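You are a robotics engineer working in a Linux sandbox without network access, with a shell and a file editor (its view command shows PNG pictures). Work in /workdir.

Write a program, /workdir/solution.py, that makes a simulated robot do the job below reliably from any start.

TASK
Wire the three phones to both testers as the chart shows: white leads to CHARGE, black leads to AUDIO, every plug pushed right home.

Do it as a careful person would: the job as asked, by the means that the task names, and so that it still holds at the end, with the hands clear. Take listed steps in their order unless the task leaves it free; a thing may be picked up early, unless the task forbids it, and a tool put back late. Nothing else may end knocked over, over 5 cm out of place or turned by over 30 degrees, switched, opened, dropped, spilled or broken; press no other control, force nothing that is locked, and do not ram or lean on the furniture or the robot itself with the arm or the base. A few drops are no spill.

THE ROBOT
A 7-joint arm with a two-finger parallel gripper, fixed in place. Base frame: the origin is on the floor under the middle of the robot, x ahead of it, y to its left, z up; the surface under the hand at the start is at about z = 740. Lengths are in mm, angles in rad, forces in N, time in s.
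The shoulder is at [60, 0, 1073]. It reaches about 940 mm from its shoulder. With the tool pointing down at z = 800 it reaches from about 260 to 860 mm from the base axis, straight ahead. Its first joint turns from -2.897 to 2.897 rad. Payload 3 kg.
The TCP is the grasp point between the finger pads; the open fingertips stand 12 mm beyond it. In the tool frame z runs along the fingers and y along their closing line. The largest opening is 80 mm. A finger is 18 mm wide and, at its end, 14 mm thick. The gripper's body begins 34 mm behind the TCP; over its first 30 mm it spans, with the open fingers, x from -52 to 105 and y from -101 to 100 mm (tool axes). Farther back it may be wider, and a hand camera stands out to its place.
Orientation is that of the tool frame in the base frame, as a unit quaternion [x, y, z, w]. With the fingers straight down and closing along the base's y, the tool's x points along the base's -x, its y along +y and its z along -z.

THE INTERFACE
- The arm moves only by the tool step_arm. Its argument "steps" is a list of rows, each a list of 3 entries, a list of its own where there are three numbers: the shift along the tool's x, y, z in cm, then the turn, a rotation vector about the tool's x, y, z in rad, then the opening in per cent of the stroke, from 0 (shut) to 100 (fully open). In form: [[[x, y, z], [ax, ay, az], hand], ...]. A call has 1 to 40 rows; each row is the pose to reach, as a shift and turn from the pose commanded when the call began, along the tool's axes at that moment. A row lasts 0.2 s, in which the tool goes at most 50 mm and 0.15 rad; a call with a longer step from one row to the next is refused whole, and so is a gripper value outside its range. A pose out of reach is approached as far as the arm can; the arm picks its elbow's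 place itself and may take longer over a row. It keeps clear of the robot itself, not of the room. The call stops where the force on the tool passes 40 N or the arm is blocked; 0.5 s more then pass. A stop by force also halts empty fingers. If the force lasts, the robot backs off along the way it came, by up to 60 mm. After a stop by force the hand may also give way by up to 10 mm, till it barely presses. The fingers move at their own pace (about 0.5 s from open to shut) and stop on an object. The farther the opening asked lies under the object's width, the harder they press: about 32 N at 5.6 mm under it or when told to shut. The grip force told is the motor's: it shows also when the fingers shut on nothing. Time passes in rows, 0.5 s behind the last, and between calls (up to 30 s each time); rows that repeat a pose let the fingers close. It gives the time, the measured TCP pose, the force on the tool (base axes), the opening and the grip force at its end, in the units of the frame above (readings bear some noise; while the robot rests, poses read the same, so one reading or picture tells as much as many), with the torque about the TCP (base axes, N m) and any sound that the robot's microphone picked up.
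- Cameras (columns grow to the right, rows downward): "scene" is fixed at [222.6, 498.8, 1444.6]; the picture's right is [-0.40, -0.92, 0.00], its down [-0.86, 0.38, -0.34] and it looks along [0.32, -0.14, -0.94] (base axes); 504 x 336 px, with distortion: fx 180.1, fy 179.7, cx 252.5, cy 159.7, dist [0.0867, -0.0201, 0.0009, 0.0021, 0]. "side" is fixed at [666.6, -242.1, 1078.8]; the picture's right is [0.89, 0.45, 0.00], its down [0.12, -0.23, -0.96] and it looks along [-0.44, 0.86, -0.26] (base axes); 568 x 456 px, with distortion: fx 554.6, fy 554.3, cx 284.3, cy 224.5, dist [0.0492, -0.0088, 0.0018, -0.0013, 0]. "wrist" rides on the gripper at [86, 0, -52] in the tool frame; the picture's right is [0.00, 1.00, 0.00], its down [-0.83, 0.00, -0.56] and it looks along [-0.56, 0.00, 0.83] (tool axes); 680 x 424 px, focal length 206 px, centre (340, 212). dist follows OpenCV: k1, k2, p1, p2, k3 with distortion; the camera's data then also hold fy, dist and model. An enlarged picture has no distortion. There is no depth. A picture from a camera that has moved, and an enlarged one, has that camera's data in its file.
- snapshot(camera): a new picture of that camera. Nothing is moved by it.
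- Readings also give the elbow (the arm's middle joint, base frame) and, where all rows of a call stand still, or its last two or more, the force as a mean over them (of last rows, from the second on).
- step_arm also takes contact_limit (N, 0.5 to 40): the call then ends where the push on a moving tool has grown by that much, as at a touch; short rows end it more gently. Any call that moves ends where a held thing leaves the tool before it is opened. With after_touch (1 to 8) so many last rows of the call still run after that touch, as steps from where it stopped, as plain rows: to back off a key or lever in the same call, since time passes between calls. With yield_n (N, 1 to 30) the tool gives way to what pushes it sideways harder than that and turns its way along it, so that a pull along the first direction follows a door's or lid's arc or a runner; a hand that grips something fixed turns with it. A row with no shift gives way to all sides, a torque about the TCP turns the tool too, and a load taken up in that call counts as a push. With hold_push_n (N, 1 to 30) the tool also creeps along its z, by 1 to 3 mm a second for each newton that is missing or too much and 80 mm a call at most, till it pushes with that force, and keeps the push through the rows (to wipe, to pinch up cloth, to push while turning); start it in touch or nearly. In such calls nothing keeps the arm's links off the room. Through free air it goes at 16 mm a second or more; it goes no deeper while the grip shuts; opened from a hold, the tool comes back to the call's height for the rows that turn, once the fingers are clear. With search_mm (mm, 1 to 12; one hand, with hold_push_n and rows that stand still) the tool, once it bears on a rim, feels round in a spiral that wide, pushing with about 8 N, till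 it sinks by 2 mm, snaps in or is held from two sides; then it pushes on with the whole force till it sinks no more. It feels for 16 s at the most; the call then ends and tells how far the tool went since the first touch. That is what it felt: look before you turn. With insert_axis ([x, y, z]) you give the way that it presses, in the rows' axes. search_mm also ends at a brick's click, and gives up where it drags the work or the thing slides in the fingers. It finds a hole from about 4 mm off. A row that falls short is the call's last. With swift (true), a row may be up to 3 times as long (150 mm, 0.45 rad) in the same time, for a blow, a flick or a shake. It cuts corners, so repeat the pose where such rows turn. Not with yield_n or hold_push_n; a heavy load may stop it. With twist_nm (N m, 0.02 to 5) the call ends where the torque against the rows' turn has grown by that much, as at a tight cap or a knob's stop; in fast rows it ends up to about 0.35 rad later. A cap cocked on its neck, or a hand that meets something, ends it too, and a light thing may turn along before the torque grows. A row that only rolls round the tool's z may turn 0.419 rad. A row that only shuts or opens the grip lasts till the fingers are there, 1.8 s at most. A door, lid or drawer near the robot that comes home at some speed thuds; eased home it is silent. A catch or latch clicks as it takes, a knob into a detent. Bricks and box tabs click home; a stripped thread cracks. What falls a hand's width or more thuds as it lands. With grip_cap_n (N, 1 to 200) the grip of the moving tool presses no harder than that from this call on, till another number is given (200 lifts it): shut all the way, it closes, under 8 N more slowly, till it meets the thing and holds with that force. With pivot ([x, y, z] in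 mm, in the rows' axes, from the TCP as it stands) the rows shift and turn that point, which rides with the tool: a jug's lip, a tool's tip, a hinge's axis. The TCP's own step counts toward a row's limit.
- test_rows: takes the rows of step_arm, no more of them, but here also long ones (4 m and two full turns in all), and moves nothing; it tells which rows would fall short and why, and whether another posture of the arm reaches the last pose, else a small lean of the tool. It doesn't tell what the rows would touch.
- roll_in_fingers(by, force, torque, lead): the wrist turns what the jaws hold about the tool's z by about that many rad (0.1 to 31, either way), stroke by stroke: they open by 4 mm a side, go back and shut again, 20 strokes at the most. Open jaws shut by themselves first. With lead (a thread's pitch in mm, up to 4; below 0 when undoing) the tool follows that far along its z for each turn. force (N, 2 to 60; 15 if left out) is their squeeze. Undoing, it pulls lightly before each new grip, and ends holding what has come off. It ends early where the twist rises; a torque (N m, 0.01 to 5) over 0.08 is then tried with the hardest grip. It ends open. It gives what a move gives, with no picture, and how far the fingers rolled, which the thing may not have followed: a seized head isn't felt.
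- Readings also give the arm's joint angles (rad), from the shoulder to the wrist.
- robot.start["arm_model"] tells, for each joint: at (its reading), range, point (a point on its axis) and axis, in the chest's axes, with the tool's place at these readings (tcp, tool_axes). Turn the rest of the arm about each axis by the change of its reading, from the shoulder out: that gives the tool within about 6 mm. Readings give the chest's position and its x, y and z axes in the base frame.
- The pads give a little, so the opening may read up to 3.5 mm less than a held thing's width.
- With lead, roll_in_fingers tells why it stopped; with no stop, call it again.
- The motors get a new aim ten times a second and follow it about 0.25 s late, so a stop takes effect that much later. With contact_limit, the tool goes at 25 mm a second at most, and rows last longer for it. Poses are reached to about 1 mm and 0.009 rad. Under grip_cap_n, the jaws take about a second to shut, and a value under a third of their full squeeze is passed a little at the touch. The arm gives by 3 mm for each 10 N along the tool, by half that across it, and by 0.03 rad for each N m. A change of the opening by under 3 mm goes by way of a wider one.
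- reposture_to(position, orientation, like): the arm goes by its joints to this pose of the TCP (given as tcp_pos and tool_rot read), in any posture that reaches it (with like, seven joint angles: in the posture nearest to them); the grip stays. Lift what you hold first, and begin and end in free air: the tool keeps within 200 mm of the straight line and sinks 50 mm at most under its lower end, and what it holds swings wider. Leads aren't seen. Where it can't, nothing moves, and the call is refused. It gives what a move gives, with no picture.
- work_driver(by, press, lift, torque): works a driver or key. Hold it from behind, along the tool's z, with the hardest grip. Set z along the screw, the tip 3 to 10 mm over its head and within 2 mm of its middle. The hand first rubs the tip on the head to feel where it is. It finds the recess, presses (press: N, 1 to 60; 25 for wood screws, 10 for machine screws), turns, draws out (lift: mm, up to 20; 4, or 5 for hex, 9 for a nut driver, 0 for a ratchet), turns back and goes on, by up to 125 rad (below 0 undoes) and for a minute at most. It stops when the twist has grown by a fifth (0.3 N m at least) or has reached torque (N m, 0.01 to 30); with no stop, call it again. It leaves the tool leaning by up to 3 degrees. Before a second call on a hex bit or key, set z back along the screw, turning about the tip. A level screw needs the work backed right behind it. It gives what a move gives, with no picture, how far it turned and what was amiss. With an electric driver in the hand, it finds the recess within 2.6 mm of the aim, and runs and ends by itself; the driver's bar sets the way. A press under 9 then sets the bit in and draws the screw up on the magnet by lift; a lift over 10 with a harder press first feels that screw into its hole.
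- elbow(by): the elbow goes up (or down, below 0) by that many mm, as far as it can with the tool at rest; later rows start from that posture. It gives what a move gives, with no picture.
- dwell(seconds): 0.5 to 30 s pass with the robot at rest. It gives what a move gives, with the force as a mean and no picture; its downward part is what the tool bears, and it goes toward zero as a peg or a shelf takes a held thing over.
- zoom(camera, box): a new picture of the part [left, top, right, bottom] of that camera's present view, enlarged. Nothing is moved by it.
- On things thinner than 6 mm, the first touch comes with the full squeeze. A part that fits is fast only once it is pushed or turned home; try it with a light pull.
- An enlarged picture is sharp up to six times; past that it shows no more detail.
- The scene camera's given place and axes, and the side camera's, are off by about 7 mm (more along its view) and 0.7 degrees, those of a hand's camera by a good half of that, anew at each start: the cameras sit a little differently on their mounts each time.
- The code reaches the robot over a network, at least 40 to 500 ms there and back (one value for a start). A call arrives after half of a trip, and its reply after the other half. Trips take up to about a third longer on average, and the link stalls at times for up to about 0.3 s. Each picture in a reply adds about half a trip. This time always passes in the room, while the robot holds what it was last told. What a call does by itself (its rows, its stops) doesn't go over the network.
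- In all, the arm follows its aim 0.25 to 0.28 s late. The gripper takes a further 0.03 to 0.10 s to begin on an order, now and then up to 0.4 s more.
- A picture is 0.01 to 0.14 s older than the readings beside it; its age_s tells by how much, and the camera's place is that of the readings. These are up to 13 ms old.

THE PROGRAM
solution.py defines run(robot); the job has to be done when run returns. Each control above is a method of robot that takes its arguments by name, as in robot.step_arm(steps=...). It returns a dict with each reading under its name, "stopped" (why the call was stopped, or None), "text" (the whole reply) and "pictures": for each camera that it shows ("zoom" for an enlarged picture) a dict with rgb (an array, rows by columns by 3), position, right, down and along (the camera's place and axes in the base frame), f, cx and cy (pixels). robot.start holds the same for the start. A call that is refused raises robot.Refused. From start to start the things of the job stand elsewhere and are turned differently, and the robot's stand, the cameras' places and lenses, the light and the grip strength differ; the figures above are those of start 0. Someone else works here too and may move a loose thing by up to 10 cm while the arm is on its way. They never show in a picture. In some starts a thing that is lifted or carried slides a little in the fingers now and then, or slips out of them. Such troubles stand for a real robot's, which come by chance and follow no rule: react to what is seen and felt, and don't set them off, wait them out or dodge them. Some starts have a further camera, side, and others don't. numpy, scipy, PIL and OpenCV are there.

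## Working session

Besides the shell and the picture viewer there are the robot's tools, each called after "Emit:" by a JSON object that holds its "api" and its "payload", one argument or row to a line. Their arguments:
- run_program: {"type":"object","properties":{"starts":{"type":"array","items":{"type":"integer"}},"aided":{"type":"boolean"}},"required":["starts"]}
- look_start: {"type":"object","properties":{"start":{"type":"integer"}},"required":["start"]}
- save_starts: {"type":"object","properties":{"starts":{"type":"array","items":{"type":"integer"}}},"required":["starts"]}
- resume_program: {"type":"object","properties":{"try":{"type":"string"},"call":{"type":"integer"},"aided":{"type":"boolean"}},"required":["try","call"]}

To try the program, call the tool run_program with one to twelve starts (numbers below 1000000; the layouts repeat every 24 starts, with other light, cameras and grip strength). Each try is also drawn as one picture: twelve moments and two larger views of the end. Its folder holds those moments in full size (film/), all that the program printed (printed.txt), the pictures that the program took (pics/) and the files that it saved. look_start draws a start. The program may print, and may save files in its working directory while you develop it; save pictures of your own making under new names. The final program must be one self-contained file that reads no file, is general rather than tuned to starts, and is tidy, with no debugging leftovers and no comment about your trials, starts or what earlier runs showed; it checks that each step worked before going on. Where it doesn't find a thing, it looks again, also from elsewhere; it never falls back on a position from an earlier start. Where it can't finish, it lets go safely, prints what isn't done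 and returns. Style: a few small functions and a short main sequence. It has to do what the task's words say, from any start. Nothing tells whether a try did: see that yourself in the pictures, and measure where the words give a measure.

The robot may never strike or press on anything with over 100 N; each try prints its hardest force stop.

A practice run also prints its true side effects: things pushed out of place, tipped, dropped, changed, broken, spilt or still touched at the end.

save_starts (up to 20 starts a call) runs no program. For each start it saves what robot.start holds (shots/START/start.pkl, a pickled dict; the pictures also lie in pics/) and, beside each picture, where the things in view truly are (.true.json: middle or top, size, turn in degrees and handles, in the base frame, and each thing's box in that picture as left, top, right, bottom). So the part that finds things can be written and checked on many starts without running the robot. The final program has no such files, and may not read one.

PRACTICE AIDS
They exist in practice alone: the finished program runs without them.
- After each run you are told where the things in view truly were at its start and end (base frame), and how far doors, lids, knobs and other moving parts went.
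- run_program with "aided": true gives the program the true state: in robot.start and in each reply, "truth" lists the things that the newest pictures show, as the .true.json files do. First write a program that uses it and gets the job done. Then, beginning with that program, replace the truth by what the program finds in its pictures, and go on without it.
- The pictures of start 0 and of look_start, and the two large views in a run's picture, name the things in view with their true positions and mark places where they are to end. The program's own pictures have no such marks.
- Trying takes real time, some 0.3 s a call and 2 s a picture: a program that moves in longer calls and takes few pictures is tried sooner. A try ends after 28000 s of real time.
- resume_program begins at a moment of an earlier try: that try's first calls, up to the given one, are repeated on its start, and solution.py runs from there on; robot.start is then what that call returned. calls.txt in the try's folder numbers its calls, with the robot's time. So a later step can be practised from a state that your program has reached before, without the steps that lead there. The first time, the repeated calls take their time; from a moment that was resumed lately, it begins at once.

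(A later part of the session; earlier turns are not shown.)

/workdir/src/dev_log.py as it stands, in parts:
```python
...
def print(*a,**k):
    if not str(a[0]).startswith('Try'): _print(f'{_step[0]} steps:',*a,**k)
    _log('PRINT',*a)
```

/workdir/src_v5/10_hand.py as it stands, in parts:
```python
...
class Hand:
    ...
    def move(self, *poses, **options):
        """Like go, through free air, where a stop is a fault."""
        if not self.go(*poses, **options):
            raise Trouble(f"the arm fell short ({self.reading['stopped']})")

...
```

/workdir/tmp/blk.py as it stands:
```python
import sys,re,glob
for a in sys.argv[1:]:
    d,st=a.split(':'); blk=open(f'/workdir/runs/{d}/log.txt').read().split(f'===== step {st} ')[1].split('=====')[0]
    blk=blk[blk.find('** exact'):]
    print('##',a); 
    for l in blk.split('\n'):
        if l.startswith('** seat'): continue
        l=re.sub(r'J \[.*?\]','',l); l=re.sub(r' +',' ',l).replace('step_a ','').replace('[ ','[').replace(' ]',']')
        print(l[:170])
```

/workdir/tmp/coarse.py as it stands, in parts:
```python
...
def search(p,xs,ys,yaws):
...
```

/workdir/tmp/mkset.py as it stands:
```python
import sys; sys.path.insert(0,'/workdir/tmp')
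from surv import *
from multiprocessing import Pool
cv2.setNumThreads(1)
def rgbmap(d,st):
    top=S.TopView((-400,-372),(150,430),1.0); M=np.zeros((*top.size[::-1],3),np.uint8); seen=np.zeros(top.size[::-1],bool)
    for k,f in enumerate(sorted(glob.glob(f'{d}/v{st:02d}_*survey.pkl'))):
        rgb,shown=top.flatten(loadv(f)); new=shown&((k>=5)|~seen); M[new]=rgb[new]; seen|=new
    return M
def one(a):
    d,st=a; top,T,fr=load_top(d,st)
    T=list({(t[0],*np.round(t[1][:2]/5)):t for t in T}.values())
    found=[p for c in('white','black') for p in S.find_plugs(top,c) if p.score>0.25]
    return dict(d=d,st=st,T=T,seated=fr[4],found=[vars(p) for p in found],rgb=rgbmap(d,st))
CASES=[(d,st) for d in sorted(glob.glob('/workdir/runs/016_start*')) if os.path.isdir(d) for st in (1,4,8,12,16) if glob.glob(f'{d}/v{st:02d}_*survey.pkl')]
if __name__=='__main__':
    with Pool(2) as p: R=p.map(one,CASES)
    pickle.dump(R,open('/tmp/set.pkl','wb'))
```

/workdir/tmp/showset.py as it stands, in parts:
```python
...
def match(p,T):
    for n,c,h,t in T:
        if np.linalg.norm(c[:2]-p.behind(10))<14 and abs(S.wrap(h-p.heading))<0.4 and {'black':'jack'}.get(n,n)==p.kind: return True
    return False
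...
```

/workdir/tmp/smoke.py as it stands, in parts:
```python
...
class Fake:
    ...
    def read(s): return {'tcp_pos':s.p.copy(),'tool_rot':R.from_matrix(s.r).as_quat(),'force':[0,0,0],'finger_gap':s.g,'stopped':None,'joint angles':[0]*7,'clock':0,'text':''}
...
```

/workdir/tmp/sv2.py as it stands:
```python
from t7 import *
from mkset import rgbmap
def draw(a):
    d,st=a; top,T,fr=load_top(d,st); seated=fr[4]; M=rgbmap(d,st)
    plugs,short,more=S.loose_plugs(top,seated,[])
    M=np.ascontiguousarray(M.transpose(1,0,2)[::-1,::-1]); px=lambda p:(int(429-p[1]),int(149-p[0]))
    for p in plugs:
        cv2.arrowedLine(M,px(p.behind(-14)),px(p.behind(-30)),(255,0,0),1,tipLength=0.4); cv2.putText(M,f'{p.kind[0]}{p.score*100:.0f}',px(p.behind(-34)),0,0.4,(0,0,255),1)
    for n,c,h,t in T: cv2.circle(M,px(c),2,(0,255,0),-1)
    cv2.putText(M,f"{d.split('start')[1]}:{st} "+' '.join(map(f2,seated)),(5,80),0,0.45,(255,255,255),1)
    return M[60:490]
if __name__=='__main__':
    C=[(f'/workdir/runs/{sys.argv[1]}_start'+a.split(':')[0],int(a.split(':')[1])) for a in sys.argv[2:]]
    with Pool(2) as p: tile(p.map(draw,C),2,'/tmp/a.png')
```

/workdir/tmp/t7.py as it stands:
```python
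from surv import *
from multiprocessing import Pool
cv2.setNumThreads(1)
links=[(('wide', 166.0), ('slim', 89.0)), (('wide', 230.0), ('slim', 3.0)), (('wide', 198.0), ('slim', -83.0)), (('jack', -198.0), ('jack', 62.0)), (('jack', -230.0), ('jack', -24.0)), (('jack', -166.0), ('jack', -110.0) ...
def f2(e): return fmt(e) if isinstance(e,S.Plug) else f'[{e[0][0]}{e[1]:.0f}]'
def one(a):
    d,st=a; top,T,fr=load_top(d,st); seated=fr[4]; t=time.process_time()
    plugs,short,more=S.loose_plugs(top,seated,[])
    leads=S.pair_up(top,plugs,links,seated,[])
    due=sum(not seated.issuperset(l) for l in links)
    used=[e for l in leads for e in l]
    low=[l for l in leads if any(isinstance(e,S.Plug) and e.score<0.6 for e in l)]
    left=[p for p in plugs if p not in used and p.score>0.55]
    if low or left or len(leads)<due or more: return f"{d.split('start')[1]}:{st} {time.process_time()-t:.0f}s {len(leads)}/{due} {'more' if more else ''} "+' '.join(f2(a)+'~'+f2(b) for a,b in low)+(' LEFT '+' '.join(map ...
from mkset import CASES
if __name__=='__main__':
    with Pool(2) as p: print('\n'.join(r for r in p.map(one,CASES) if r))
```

View /tmp/a.png

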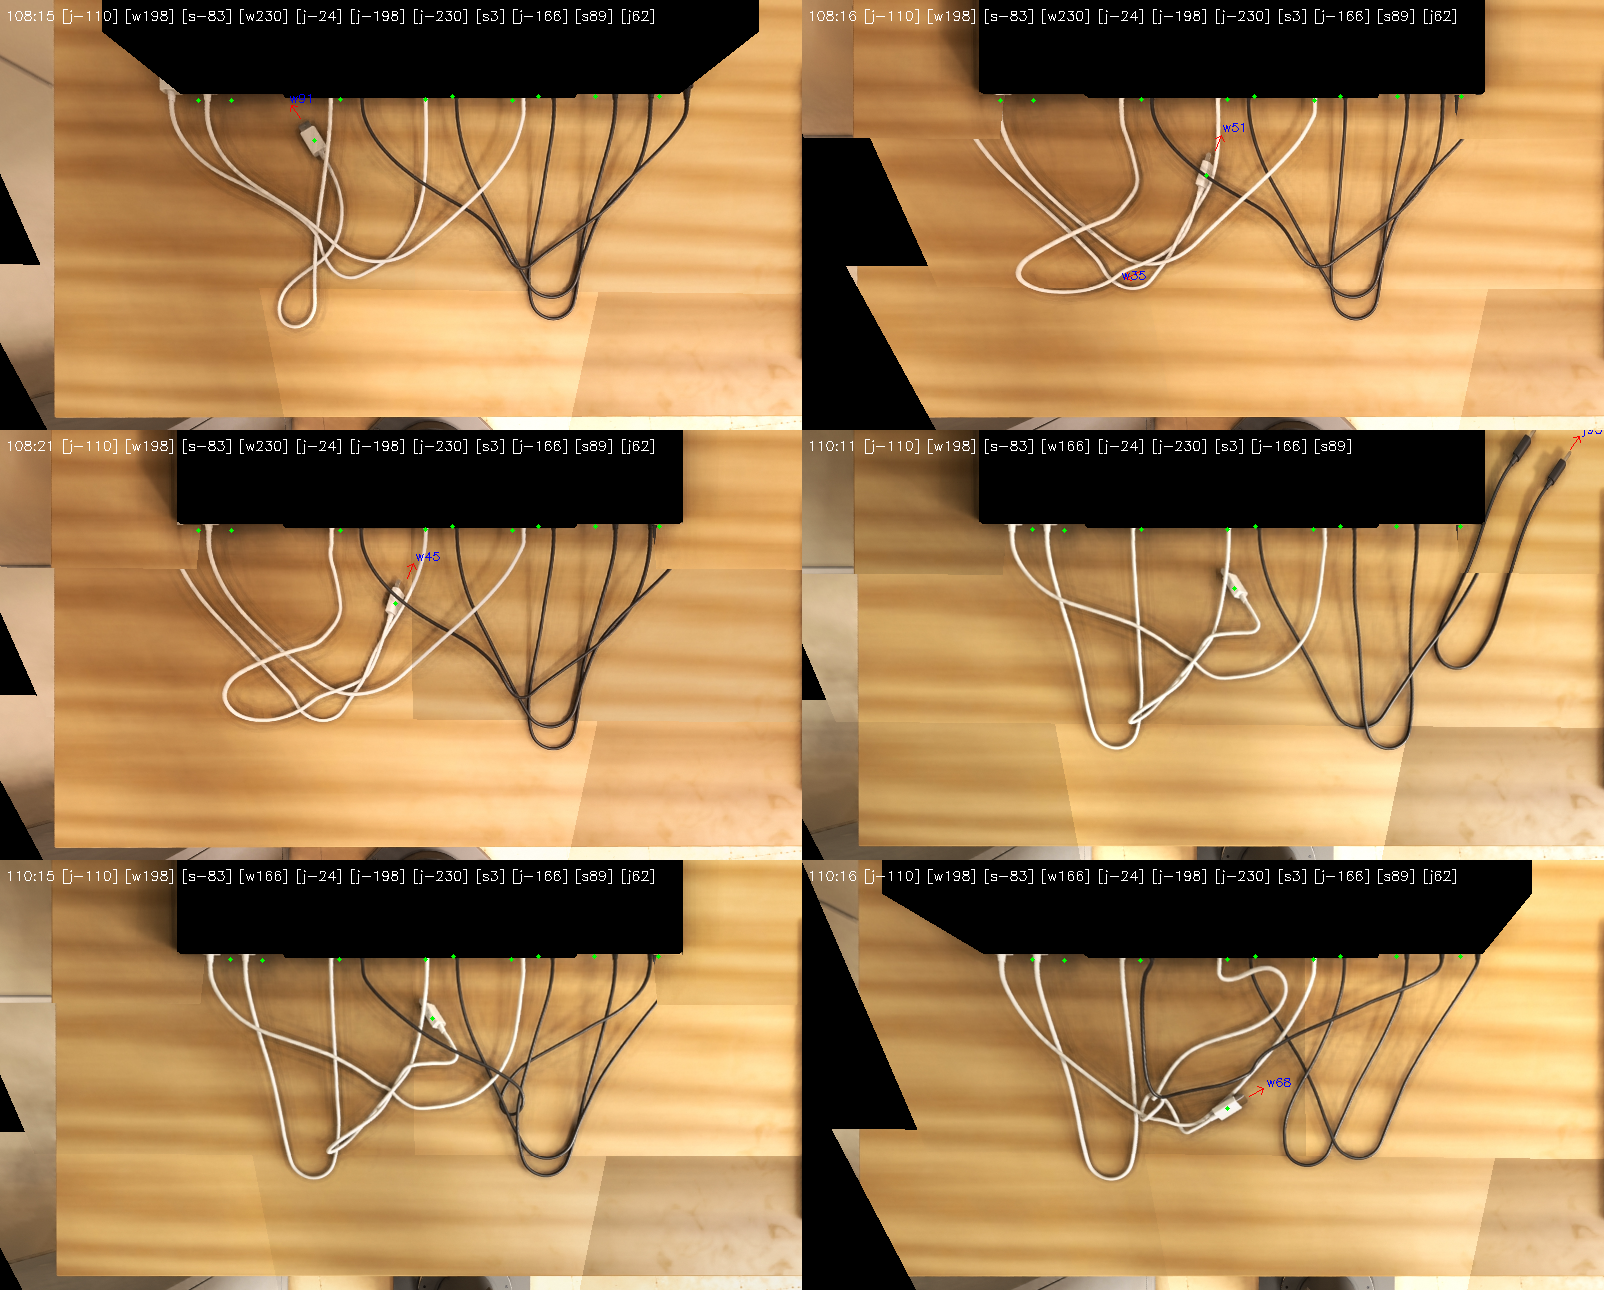

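```bash
cd /workdir/tmp && python blk.py 022_start110:10 | cut -c1-170; grep -A14 "draw out" ../runs/022_start108/log.txt | cut -c1-110 | head -15; python sv2.py 022 110:9 110:10 115:12 115:13 115:14 106:8
```

```text
## 022_start110:10
** exact 0.9s w(-34,97,52|85) [-34.4 96.6] z 4.1 p 0 TRUE wide front [-34.9 97.2] z5.0 h52 tilt90
** hold 0.4s cable [-64. 60. 12.] h46 lean 0.0 skew 0.00 w3.3 entry [0. -4.] clutter 0
338 t530 n8 pos [-63.6 56.7 65.4] h46 F [-0.3 -0.1 0.2] gap 0.1 
339 t533 n8 contact=8 pos [-63.9 59.7 22.5] h46 F [0.2 0.4 0.] gap 0.1 
340 t534 n3 pos [-64. 59.7 22.6] h46 F [-0.1 0. 0.1] gap 9.9 
341 t536 n8 contact=3 pos [-63.9 60. 12.4] h46 F [1.4 0.1 0.4] gap 9.9 touch 
342 t537 n1 pos [-63.9 60. 12.4] h46 F [1.3 0.4 0.1] gap 9.9 
343 t539 n5 pos [-63.9 60. 13.2] h46 F [0.1 0.2 0.1] gap 1.6 
** gripped gap 1.6 above 0.7 
** set_aside w(-34,97,52|85)
345 t541 n2 pos [-64. 59.3 22.9] h46 F [-0.7 0.3 -0.8] gap 1.6 
346 t550 n13 contact=8 pos [-117.1 -23.1 25.4] h32 F [-0.9 -0.1 -0.3] gap 1.6 
347 t551 n5 contact=3 pos [-116.3 -23.5 17.3] h32 F [-0.1 -0.4 0.1] gap 1.6 
** put down 1.1s [-116. -23. 17.]
348 t552 n3 pos [-116. -23.8 17.4] h32 F [-0.1 0.1 -0.] gap 4.9 
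349 t554 n3 pos [-121.7 -24.4 33.8] h32 F [0.6 -0.4 -0.2] gap 5.0 
350 t555 n1 pos [-121.7 -24.4 33.8] h32 F [0. -0.1 0.] gap 34.9 
351 t558 n7 contact=6 pos [-120.5 -24.9 99.9] h32 F [0.1 0. -0.2] gap 34.9 

** draw out [s89]
444 t851 step_a n9  pos [-34.3  83.9  55.8] h-0 F [-0.1  0.1 -0.4] gap 14.2 J [ 0.7  0.9  0.3  1.4 -0.3  0.8  
445 t852 step_a n3  pos [-31.7  88.9  55. ] h-0 F [ 0.3 -0.1  0.1] gap 14.2 J [ 0.7  0.9  0.3  1.4 -0.3  0.9  
446 t855 step_a n6 contact=3 pos [-29.9  91.6  45.2] h-0 F [ 0.1 -0.4  0.3] gap 14.2 J [ 0.8  1.   0.3  1.4 -0
447 t857 step_a n5  pos [-30.2  91.1  45. ] h-0 F [-2.1 -1.1  0.2] gap 4.2 J [ 0.8  1.   0.3  1.4 -0.3  0.9  0
448 t860 step_a n12  pos [-64.2  92.7  44.3] h-0 F [-0.6 -0.1  0.3] gap 4.2 J [ 0.7  0.9  0.3  1.6 -0.3  0.8  
   TEXT heard: pop
449 t876 step_a n20 contact=8 pos [-186.9  126.7  302. ] h-0 F [ 0.1 -0.  -0.6] gap 4.2 J [ 0.6  0.2  0.5  2. 
450 t892 step_a n20 contact=8 pos [-186.4 -115.   406.4] h-0 F [ 0.2 -0.5 -0.2] gap 4.3 J [ 0.4 -0.   0.3  1.9
451 t897 step_a n20  pos [-110.4   37.9  159. ] h-0 F [-0.2  0.9  0.1] gap 4.2 J [ 0.6  0.5  0.3  1.9 -0.2  0.
452 t900 step_a n12  pos [-62.5  92.2  44.4] h-0 F [ 0.4  0.1 -0.1] gap 4.2 J [ 0.8  0.9  0.3  1.6 -0.3  0.8  
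453 t901 step_a n2  pos [-64.   91.7  54.3] h-0 F [ 0.6 -0.5  0.1] gap 4.2 J [ 0.8  0.8  0.3  1.6 -0.3  0.8  0
454 t904 step_a n5 contact=8 pos [-61.2  91.8  64.1] h-0 F [0.3 0.3 0.6] gap 4.2 J [ 0.8  0.8  0.3  1.6 -0.3  
455 t906 step_a n6 contact=6 pos [-38.4  91.6  45.1] h-0 F [-0.1 -0.3  0.6] gap 4.2 J [ 0.8  0.9  0.3  1.4 -0.
456 t908 step_a n3  pos [-38.3  91.7  45.4] h-0 F [-0.   0.2  0.2] gap 4.2 J [ 0.8  0.9  0.3  1.4 -0.3  0.8  0
```

View /tmp/a.png

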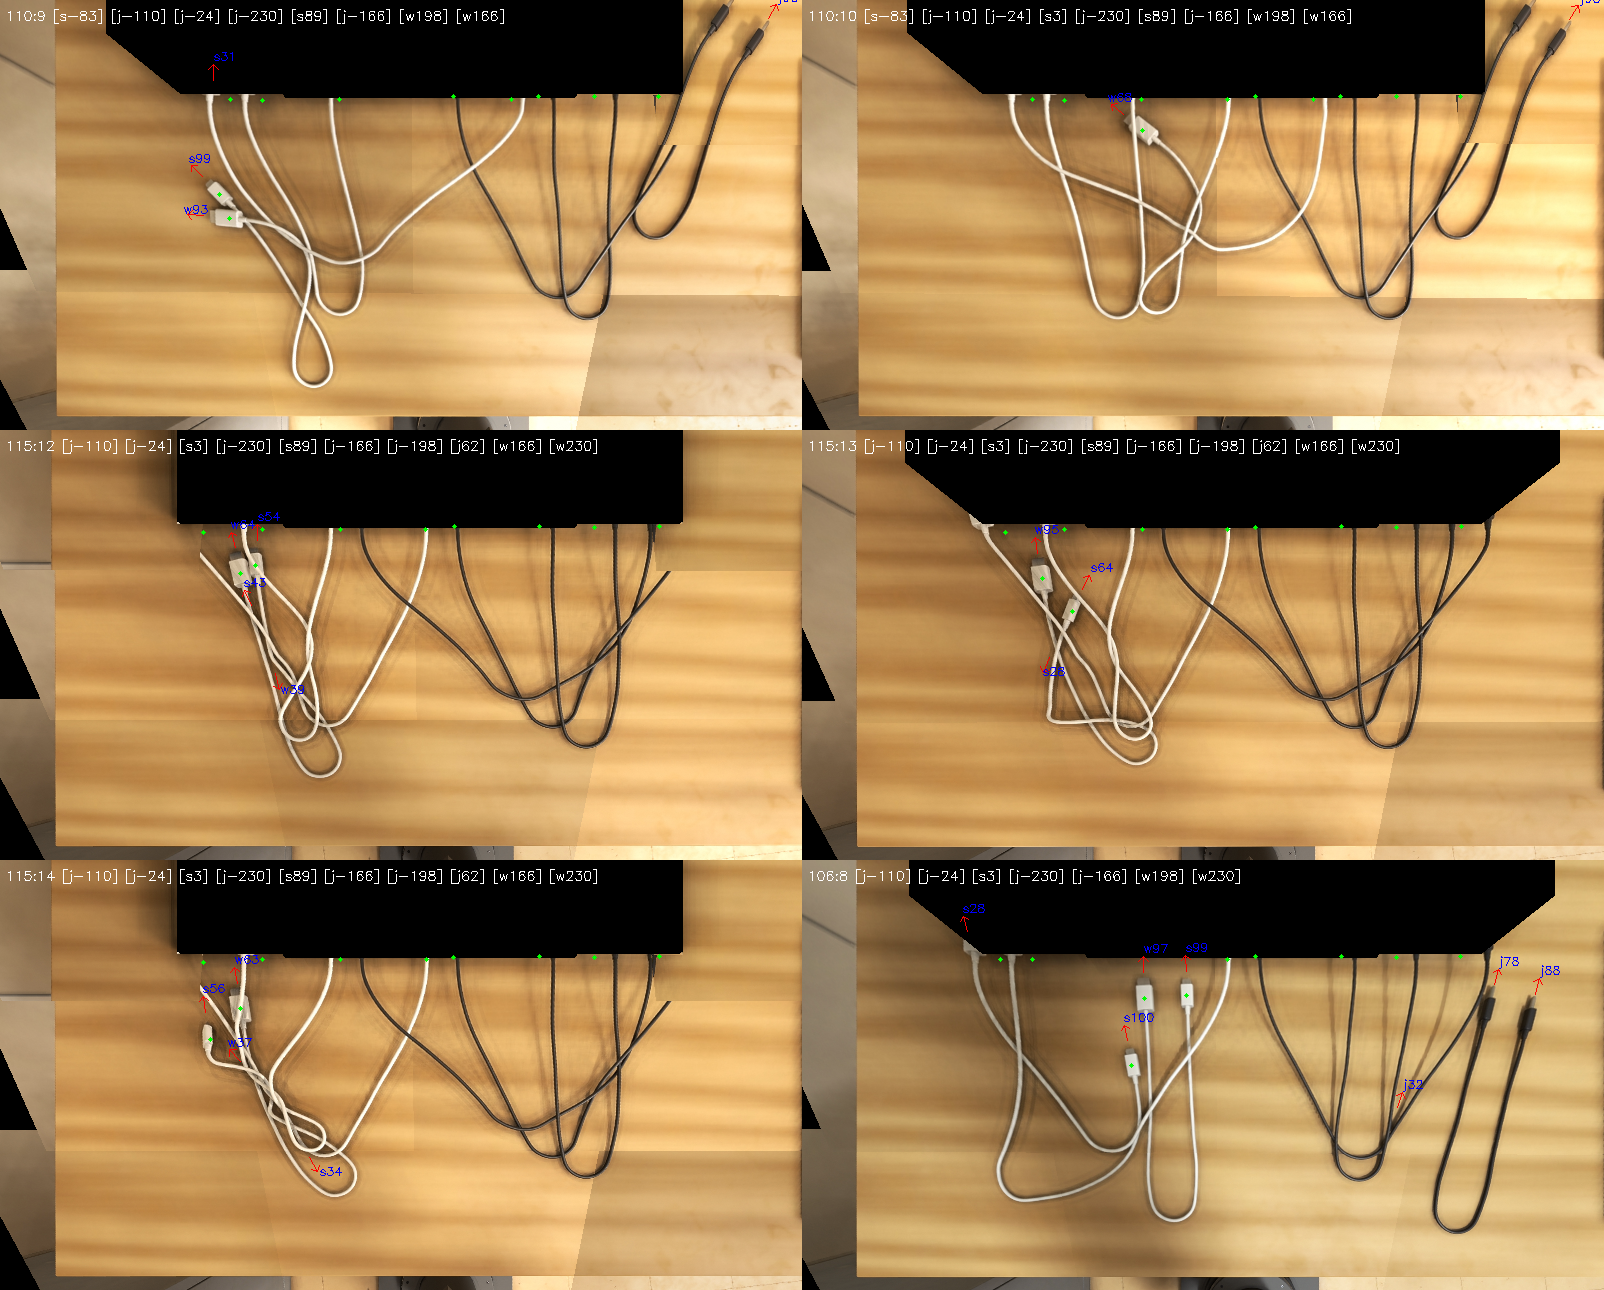

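```bash
cd /workdir/tmp && cat > fol.py <<'E'
import sys,re,glob,numpy as np,pickle
PL=r'([wsj])\((-?\d+),(-?\d+),(-?\d+)\|(\d+)\)'
rows=[]
for d in sorted(glob.glob('/workdir/runs/01[789]_start*')+glob.glob('/workdir/runs/02[1-9]_start*')):
    if not glob.glob(d+'/log.txt'): continue
    B=open(d+'/log.txt').read().split('===== step ')[1:]
    for i,blk in enumerate(B[:-1]):
        if 'draw out' in blk: break
        mv=re.search(r'\*\* move (\S+) -> \[(\w)(-?\d+)\]',blk); ld=re.search(r'\*\* leads \S+ (.*)',blk)
        if not mv or 'pushed True' not in blk or not ld: continue
        mate=[[e for e in p.split('~') if e!=mv[1]][0] for p in ld[1].split() if mv[1] in p.split('~')]
        if not mate or mate[0][0]=='[': continue
        a=re.match(PL,mv[1]); b=re.match(PL,mate[0]); y=int(mv[3])
        ld2=re.search(r'\*\* leads \S+ (.*)',B[i+1]); c=re.search(PL+r'~\['+mv[2]+mv[3]+r'\]',ld2[1]) if ld2 else None
        seated=blk.split('\n')[0]; n=len(re.findall(r'\[j',seated)) if mv[2]=='j' else len(re.findall(r'\[[ws]',seated))
        smooth='pushed True True' in B[i+1] and c is not None and c[0].split('~')[0] in re.search(r'\*\* move.*',B[i+1])[0]
        rows.append((mv[2]=='j',abs(y)>150,n//2,y,int(a[3]),int(b[2]),int(b[3]),*( (int(c[2]),int(c[3])) if c else (999,999)),smooth,d.split('/')[-1].replace('_start',':')+f':{i+1}'))
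pickle.dump(rows,open('fol.pkl','wb'))
for j in (0,1):
  for t in (0,1):
    for n in range(3):
        R=[r for r in rows if r[:3]==(j,t,n)]
        if R: print('black' if j else 'white','tester' if t else 'phone','nth',n,len(R),'smooth',sum(r[9] for r in R))
import cv2
im=np.full((900,1400,3),255,np.uint8)
for r in rows:
    if r[7]==999: continue
    p=lambda dy0,dy1:(int(350+dy0),int(450-dy1))
    cv2.circle(im,p(r[6]-r[3],r[8]-r[3]),3,(0,0,0) if r[0] else (0,0,255),-1 if r[9] else 1)
    cv2.circle(im,(int(1050+r[8]-r[3]),int(200-r[7])),3,(0,0,0) if r[0] else (0,0,255),-1 if r[9] else 1)
for k in range(-3,4): cv2.line(im,(350+100*k,150),(350+100*k,750),(200,200,200)); cv2.line(im,(50,450+100*k),(650,450+100*k),(200,200,200)); cv2.line(im,(1050+100*k,100),(1050+100*k,500),(200,200,200))
for k in range(4): cv2.line(im,(750,200+100*k),(1350,200+100*k),(200,200,200))
cv2.imwrite('/tmp/a.png',im[80:780])
E
python fol.py
```

```text
white phone nth 0 11 smooth 11
white phone nth 1 5 smooth 4
white phone nth 2 24 smooth 11
white tester nth 0 41 smooth 40
white tester nth 1 46 smooth 44
white tester nth 2 22 smooth 13
black phone nth 0 24 smooth 24
black phone nth 1 31 smooth 26
black phone nth 2 7 smooth 5
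black tester nth 0 28 smooth 28
black tester nth 1 23 smooth 16
black tester nth 2 26 smooth 18
```

View /tmp/a.png

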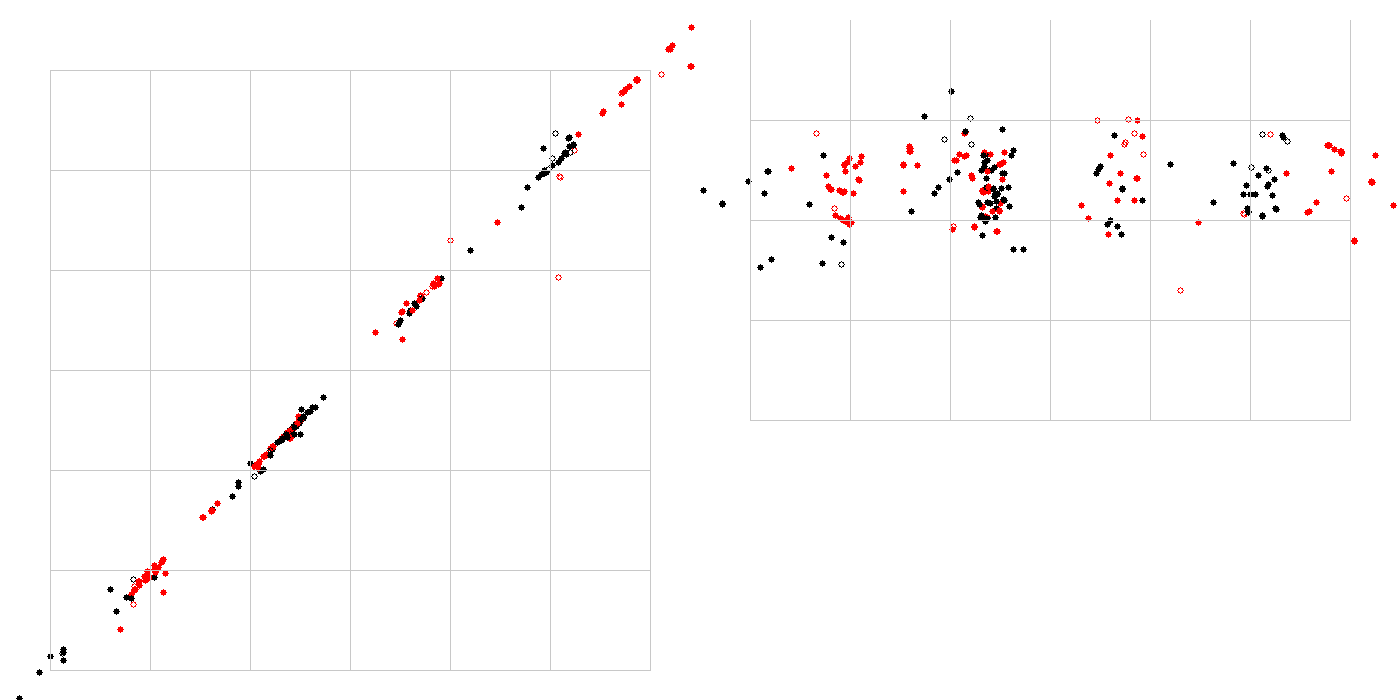

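```bash
cd /workdir && wc -l src/*.py && cat src/00_head.py src/10_hand.py
```

```text
  103 src/00_head.py
  166 src/10_hand.py
  187 src/20_rig.py
  234 src/30_leads.py
  162 src/40_plan.py
  295 src/50_work.py
   93 src/60_main.py
   41 src/dev_common.py
    6 src/dev_force.py
   15 src/dev_gather.py
   58 src/dev_log.py
    9 src/dev_resume.py
 1369 total
"""Wire three phones to the CHARGE and AUDIO testers as the chart shows.

All work is done in the rig's frame: the origin lies on the bench under the middle of the row of
sockets, x runs into the sockets, y to the left and z up. Lengths are in mm, angles in rad.
"""
import functools
import itertools
from collections import namedtuple
from dataclasses import dataclass, replace

import cv2
import numpy as np
from scipy import ndimage
from scipy.optimize import least_squares
from scipy.spatial.transform import Rotation

X, Y, Z = np.eye(3)
BENCH_HEIGHT, BENCH_FRONT = 740.0, -305.0
MAX_STEPS = 80

# The rig's build.
SOCKET_HEIGHT = 35.0
TESTER_Y, TESTER_PITCH, PHONE_PITCH = 198.0, 32.0, 86.0
CHARGE = [("wide", TESTER_Y + k * TESTER_PITCH) for k in (1, 0, -1)]
AUDIO = [("jack", -TESTER_Y + k * TESTER_PITCH) for k in (1, 0, -1)]
PHONE_USB = [("slim", k * PHONE_PITCH + 3) for k in (1, 0, -1)]
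PHONE_JACK = [("jack", k * PHONE_PITCH - 24) for k in (1, 0, -1)]
SOCKETS = CHARGE + PHONE_USB + PHONE_JACK + AUDIO
SOCKET_RIM = {"wide": (15.0, 7.0), "slim": (11.0, 5.0), "jack": (6.0, 6.0)}
CHART_FOOT, CHART_LEAN, CHART_COLUMN = 154.0, 0.38, 130.5
RIG_BOXES = np.array([[(0, 145, 0), (116, 251, 70)], [(0, -251, 0), (116, -145, 70)],
                      [(-4, -145, 0), (160, 145, 30)], [(0, -145, 0), (160, 145, 44)],
                      [(33, -145, 0), (46, 145, 54)], [(150, -185, 0), (260, 185, 270)]], float)

# The leads' build: a plug's body (length, width, height), its metal tip's length and its colour.
Build = namedtuple("Build", "length width height tip colour")
BUILDS = {"wide": Build(24, 16, 8, 9, "white"), "slim": Build(21, 12, 6, 7, "white"),
          "jack": Build(22, 8, 8, 14, "black")}
BOOT, CABLE_LENGTH, CABLE_WIDTH, TRACE_STEP = 8.0, 430.0, 3.3, 5.0

# The hand's outline in the tool frame, and the room it keeps out of besides the rig.
HAND_BOXES = [((-22, -102, -64), (22, 102, -34)), ((-53, -17, -70), (-20, 17, -38)),
              ((66, -18, -70), (106, 18, -32)), ((-9, -30, -34), (9, 30, 12))]
OFF_LIMITS = np.array([[(50, 430, 0), (400, 900, 400)], [(50, -900, 0), (400, -430, 400)]], float)
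FINGERTIP, FINGER_THICKNESS = 12.5, 14.0
GRIP_BACK, GRIP_PLAY, HOVER, CARRY_HEIGHT, DRAW_HEIGHT = 14.0, 3.5, 10.0, 72.0, 435.0

# The hand camera in the tool frame, near enough to aim a zoom.
CAMERA_PLACE = np.array([86.0, 0, -52])
CAMERA_AXES = np.array([[0, 1, 0], [-0.827, 0, -0.563], [-0.563, 0, 0.827]]).T
PICTURE, FOCAL = np.array([680, 424]), 206.0


class Trouble(Exception):
    """A step did not work."""


def unit(v):
    return v / max(np.linalg.norm(v), 1e-9)


def ramp(v, low, high):
    return np.clip((v - low) / (high - low), 0, 1)


def wrap(angle):
    return (angle + np.pi) % (2 * np.pi) - np.pi


def turn(axis, angle):
    return Rotation.from_rotvec(np.multiply(axis, angle)).as_matrix()


def tool_axes(heading=0.0, lean=0.0):
    """Fingers down, the camera behind them facing `heading`; `lean` tips the fingers forward."""
    return turn(Z, heading) @ turn(Y, np.pi - lean)


def span(half, step):
    """Even steps from about -half through 0 to half."""
    return step * np.arange(-round(half / step), round(half / step) + 1)


def grid(xs, ys, zs):
    return np.stack(np.meshgrid(xs, ys, zs), -1).reshape(-1, 3).astype(float)


def towards(heading):
    return np.stack([np.cos(heading), np.sin(heading)], -1)


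def lifted(point, z):
    return np.array([point[0], point[1], z], float)


def bearing_of(v):
    return np.arctan2(v[1], v[0])


def mouth(socket):
    return np.array([0, socket[1], SOCKET_HEIGHT])


# ---------------------------------------------------------------- arm and camera

class View:
    """A picture of the hand camera, placed in the hand's working frame."""

    def __init__(self, picture, hand):
        self.picture, self.rgb = picture, picture["rgb"]
        self.f, self.centre = picture["f"], np.array([picture["cx"], picture["cy"]])
        self.place(hand.mount, hand.origin, hand.axes)

    def place(self, mount, origin, axes):
        told = np.array([self.picture[k] for k in ("right", "down", "along")]).T
        self.eye = (self.picture["position"] + told @ mount[:3] - origin) @ axes
        self.axes = axes.T @ told @ Rotation.from_rotvec(mount[3:]).as_matrix()
        return self

    def project(self, points):
        seen = (np.asarray(points) - self.eye) @ self.axes
        return self.centre + self.f * seen[..., :2] / np.maximum(seen[..., 2:], 1e-3)

    def shows(self, points, margin=0):
        pixels = self.project(points)
        return ((pixels >= margin) & (pixels <= PICTURE - 1 - margin)).all(-1)

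    def sample(self, points, image=None, border=cv2.BORDER_REPLICATE):
        """The picture's (or image's) values at a 2-D array of points."""
        pixels = np.clip(self.project(points), -9, 9999).astype(np.float32)
        image = self.rgb if image is None else image
        return cv2.remap(image, pixels, None, cv2.INTER_LINEAR, borderMode=border)


def sheet(origin, across, down, us, vs):
    """Points on a plane, as rows by columns by 3."""
    return origin + np.asarray(us)[None, :, None] * across + np.asarray(vs)[:, None, None] * down


class Hand:
    """Moves the tool to poses in a working frame and takes pictures there."""

    def __init__(self, robot):
        self.robot, self.reading = robot, robot.start
        self.origin, self.axes, self.mount = np.zeros(3), np.eye(3), np.zeros(6)
        self.shoulder = np.add(robot.start["chest position"], robot.start["arm_model"]["point"][0])
        self.opening, self.heard = self.gap, set()
        self.aim = self.pos, self.rot
        self.outline = np.vstack([grid(*(np.linspace(a, b, 2 + int((b - a) / 20)) for a, b in zip(*box)))
                                  for box in HAND_BOXES])

    def set_frame(self, origin, yaw):
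        pos, rot = self.origin + self.axes @ self.aim[0], self.axes @ self.aim[1]
        shoulder = self.origin + self.axes @ self.shoulder
        self.origin, self.axes = np.array(origin, float), turn(Z, yaw)
        self.aim = (pos - self.origin) @ self.axes, self.axes.T @ rot
        self.shoulder = (shoulder - self.origin) @ self.axes

    @property
    def pos(self):
        return (self.reading["tcp_pos"] - self.origin) @ self.axes

    @property
    def rot(self):
        return self.axes.T @ Rotation.from_quat(self.reading["tool_rot"]).as_matrix()

    @property
    def force(self):
        return np.array(self.reading.get("mean force", self.reading["force"])) @ self.axes

    @property
    def gap(self):
        return self.reading["finger_gap"]

    def reaches(self, pos, rot):
        """Whether the pose leaves the elbow a useful bend."""
        to_wrist = pos - 207 * rot[:, 2] - self.shoulder
        along = to_wrist @ rot[:, 2]
        return np.hypot(np.linalg.norm(to_wrist - along * rot[:, 2]) - 88, along) < 692

    def can(self, pos, rot, seated=()):
        """Whether the pose is in reach, and clear of the rig and of the plugs in the seated sockets."""
        plugs = [[(-30, y - 6, 0), (0, y + 6, SOCKET_HEIGHT + 5)] for _, y in seated]
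        points, boxes = (pos + self.outline @ rot.T)[:, None], np.array([*RIG_BOXES, *OFF_LIMITS, *plugs])
        wrist_turn = bearing_of(-rot[:, 0]) - bearing_of(pos - self.shoulder)
        return (self.reaches(pos, rot) and abs(wrist_turn) < 2.65
                and not ((points > boxes[:, 0] - 5) & (points < boxes[:, 1] + [5, 5, 2])).all(-1).any())

    def go(self, *poses, opening=None, step=40.0, rest=0, **options):
        """Go through poses (a position, or a position and axes). False if the arm was stopped."""
        self.opening = self.opening if opening is None else opening
        path = [self.aim]
        for pose in poses or [self.aim]:
            pos, rot = pose if isinstance(pose, tuple) else (pose, path[-1][1])
            start, start_rot = path[-1]
            shift, spin = pos - start, Rotation.from_matrix(start_rot.T @ rot).as_rotvec()
            n = int(np.ceil(max(np.linalg.norm(shift) / step, np.linalg.norm(spin) / 0.13, 1)))
            path += [(start + shift * k / n, start_rot @ turn(spin, k / n)) for k in range(1, n + 1)]
        path = path[1:] + path[-1:] * rest
        return all(self.run_rows(path[i:i + 20], options) for i in range(0, len(path), 20))

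    def run_rows(self, path, options):
        start, start_rot = self.aim
        rows = [[((pos - start) @ start_rot / 10).tolist(),
                 Rotation.from_matrix(start_rot.T @ rot).as_rotvec().tolist(),
                 float(np.clip(self.opening / 0.8, 0, 100))] for pos, rot in path]
        self.reading = self.robot.step_arm(steps=rows, **options)
        self.heard.update(sound for sound in ("snap", "pop") if sound in self.reading["text"])
        self.aim = path[-1]
        if self.reading["stopped"] or np.linalg.norm(self.aim[0] - self.pos) > 10:
            way = unit(path[-1][0] - start)
            on_line = start + way * ((self.pos - start) @ way)
            straight = np.linalg.norm(on_line - self.pos) < 3 and np.allclose(start_rot, path[-1][1], atol=0.01)
            self.aim = (on_line, start_rot) if straight else (self.pos, self.rot)
            return False
        return True

    def move(self, *poses, **options):
        """Like go, through free air, where a stop is a fault."""
        if not self.go(*poses, **options):
            raise Trouble(f"the arm fell short ({self.reading['stopped']})")

    def settle(self, within=0.7):
        """Take out most of what is left of the arm's error."""
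        pos, rot = self.aim
        for share in (0.85, 0.6, 0.5):
            if np.linalg.norm(pos - self.pos) < within and np.allclose(rot, self.rot, atol=0.012):
                break
            self.aim = pos + share * (self.pos - pos), self.rot
            self.move((pos, rot), rest=2)

    def rise(self, height):
        if self.aim[0][2] < height:
            self.go(lifted(self.aim[0], height))

    def travel(self, pos, rot, opening):
        """Go to a pose high in the air, by the joints if the straight way fails or twists the arm."""
        self.rise(100)
        arrived = self.go((pos, rot), opening=opening, rest=2)
        if opening == 0 and self.gap > 1.2:
            self.go(opening=60, rest=5)
        joints = self.reading["joint angles"]
        if arrived and max(abs(joints[2]), abs(joints[4])) < 1.3:
            return
        self.rise(200)
        place, axes = self.origin + self.axes @ pos, self.axes @ rot
        bearing = bearing_of(place)
        like = [bearing, 0.2, 0, 2.2, 0, 0.8, wrap(bearing - np.arctan2(-axes[0, 1], axes[1, 1]))]
        try:
            self.reading = self.robot.reposture_to(position=place.tolist(), like=[float(a) for a in like],
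                                                   orientation=Rotation.from_matrix(axes).as_quat().tolist())
        except self.robot.Refused:
            pass
        self.aim = self.pos, self.rot
        self.move((pos, rot), rest=2)

    def look(self, target=None, zoom=1.0, box=None):
        """A picture, enlarged round a point or to a box."""
        if target is not None:
            seen = ((target - self.pos) @ self.rot - CAMERA_PLACE) @ CAMERA_AXES
            half = PICTURE / 2 / zoom
            middle = np.clip(PICTURE / 2 + FOCAL * seen[:2] / seen[2], half, PICTURE - half)
            box = [*(middle - half), *(middle + half)]
        if box is None:
            return View(self.robot.snapshot(camera="wrist")["pictures"]["wrist"], self)
        reply = self.robot.zoom(camera="wrist", box=[int(round(v)) for v in box])
        return View(reply["pictures"]["zoom"], self)
```

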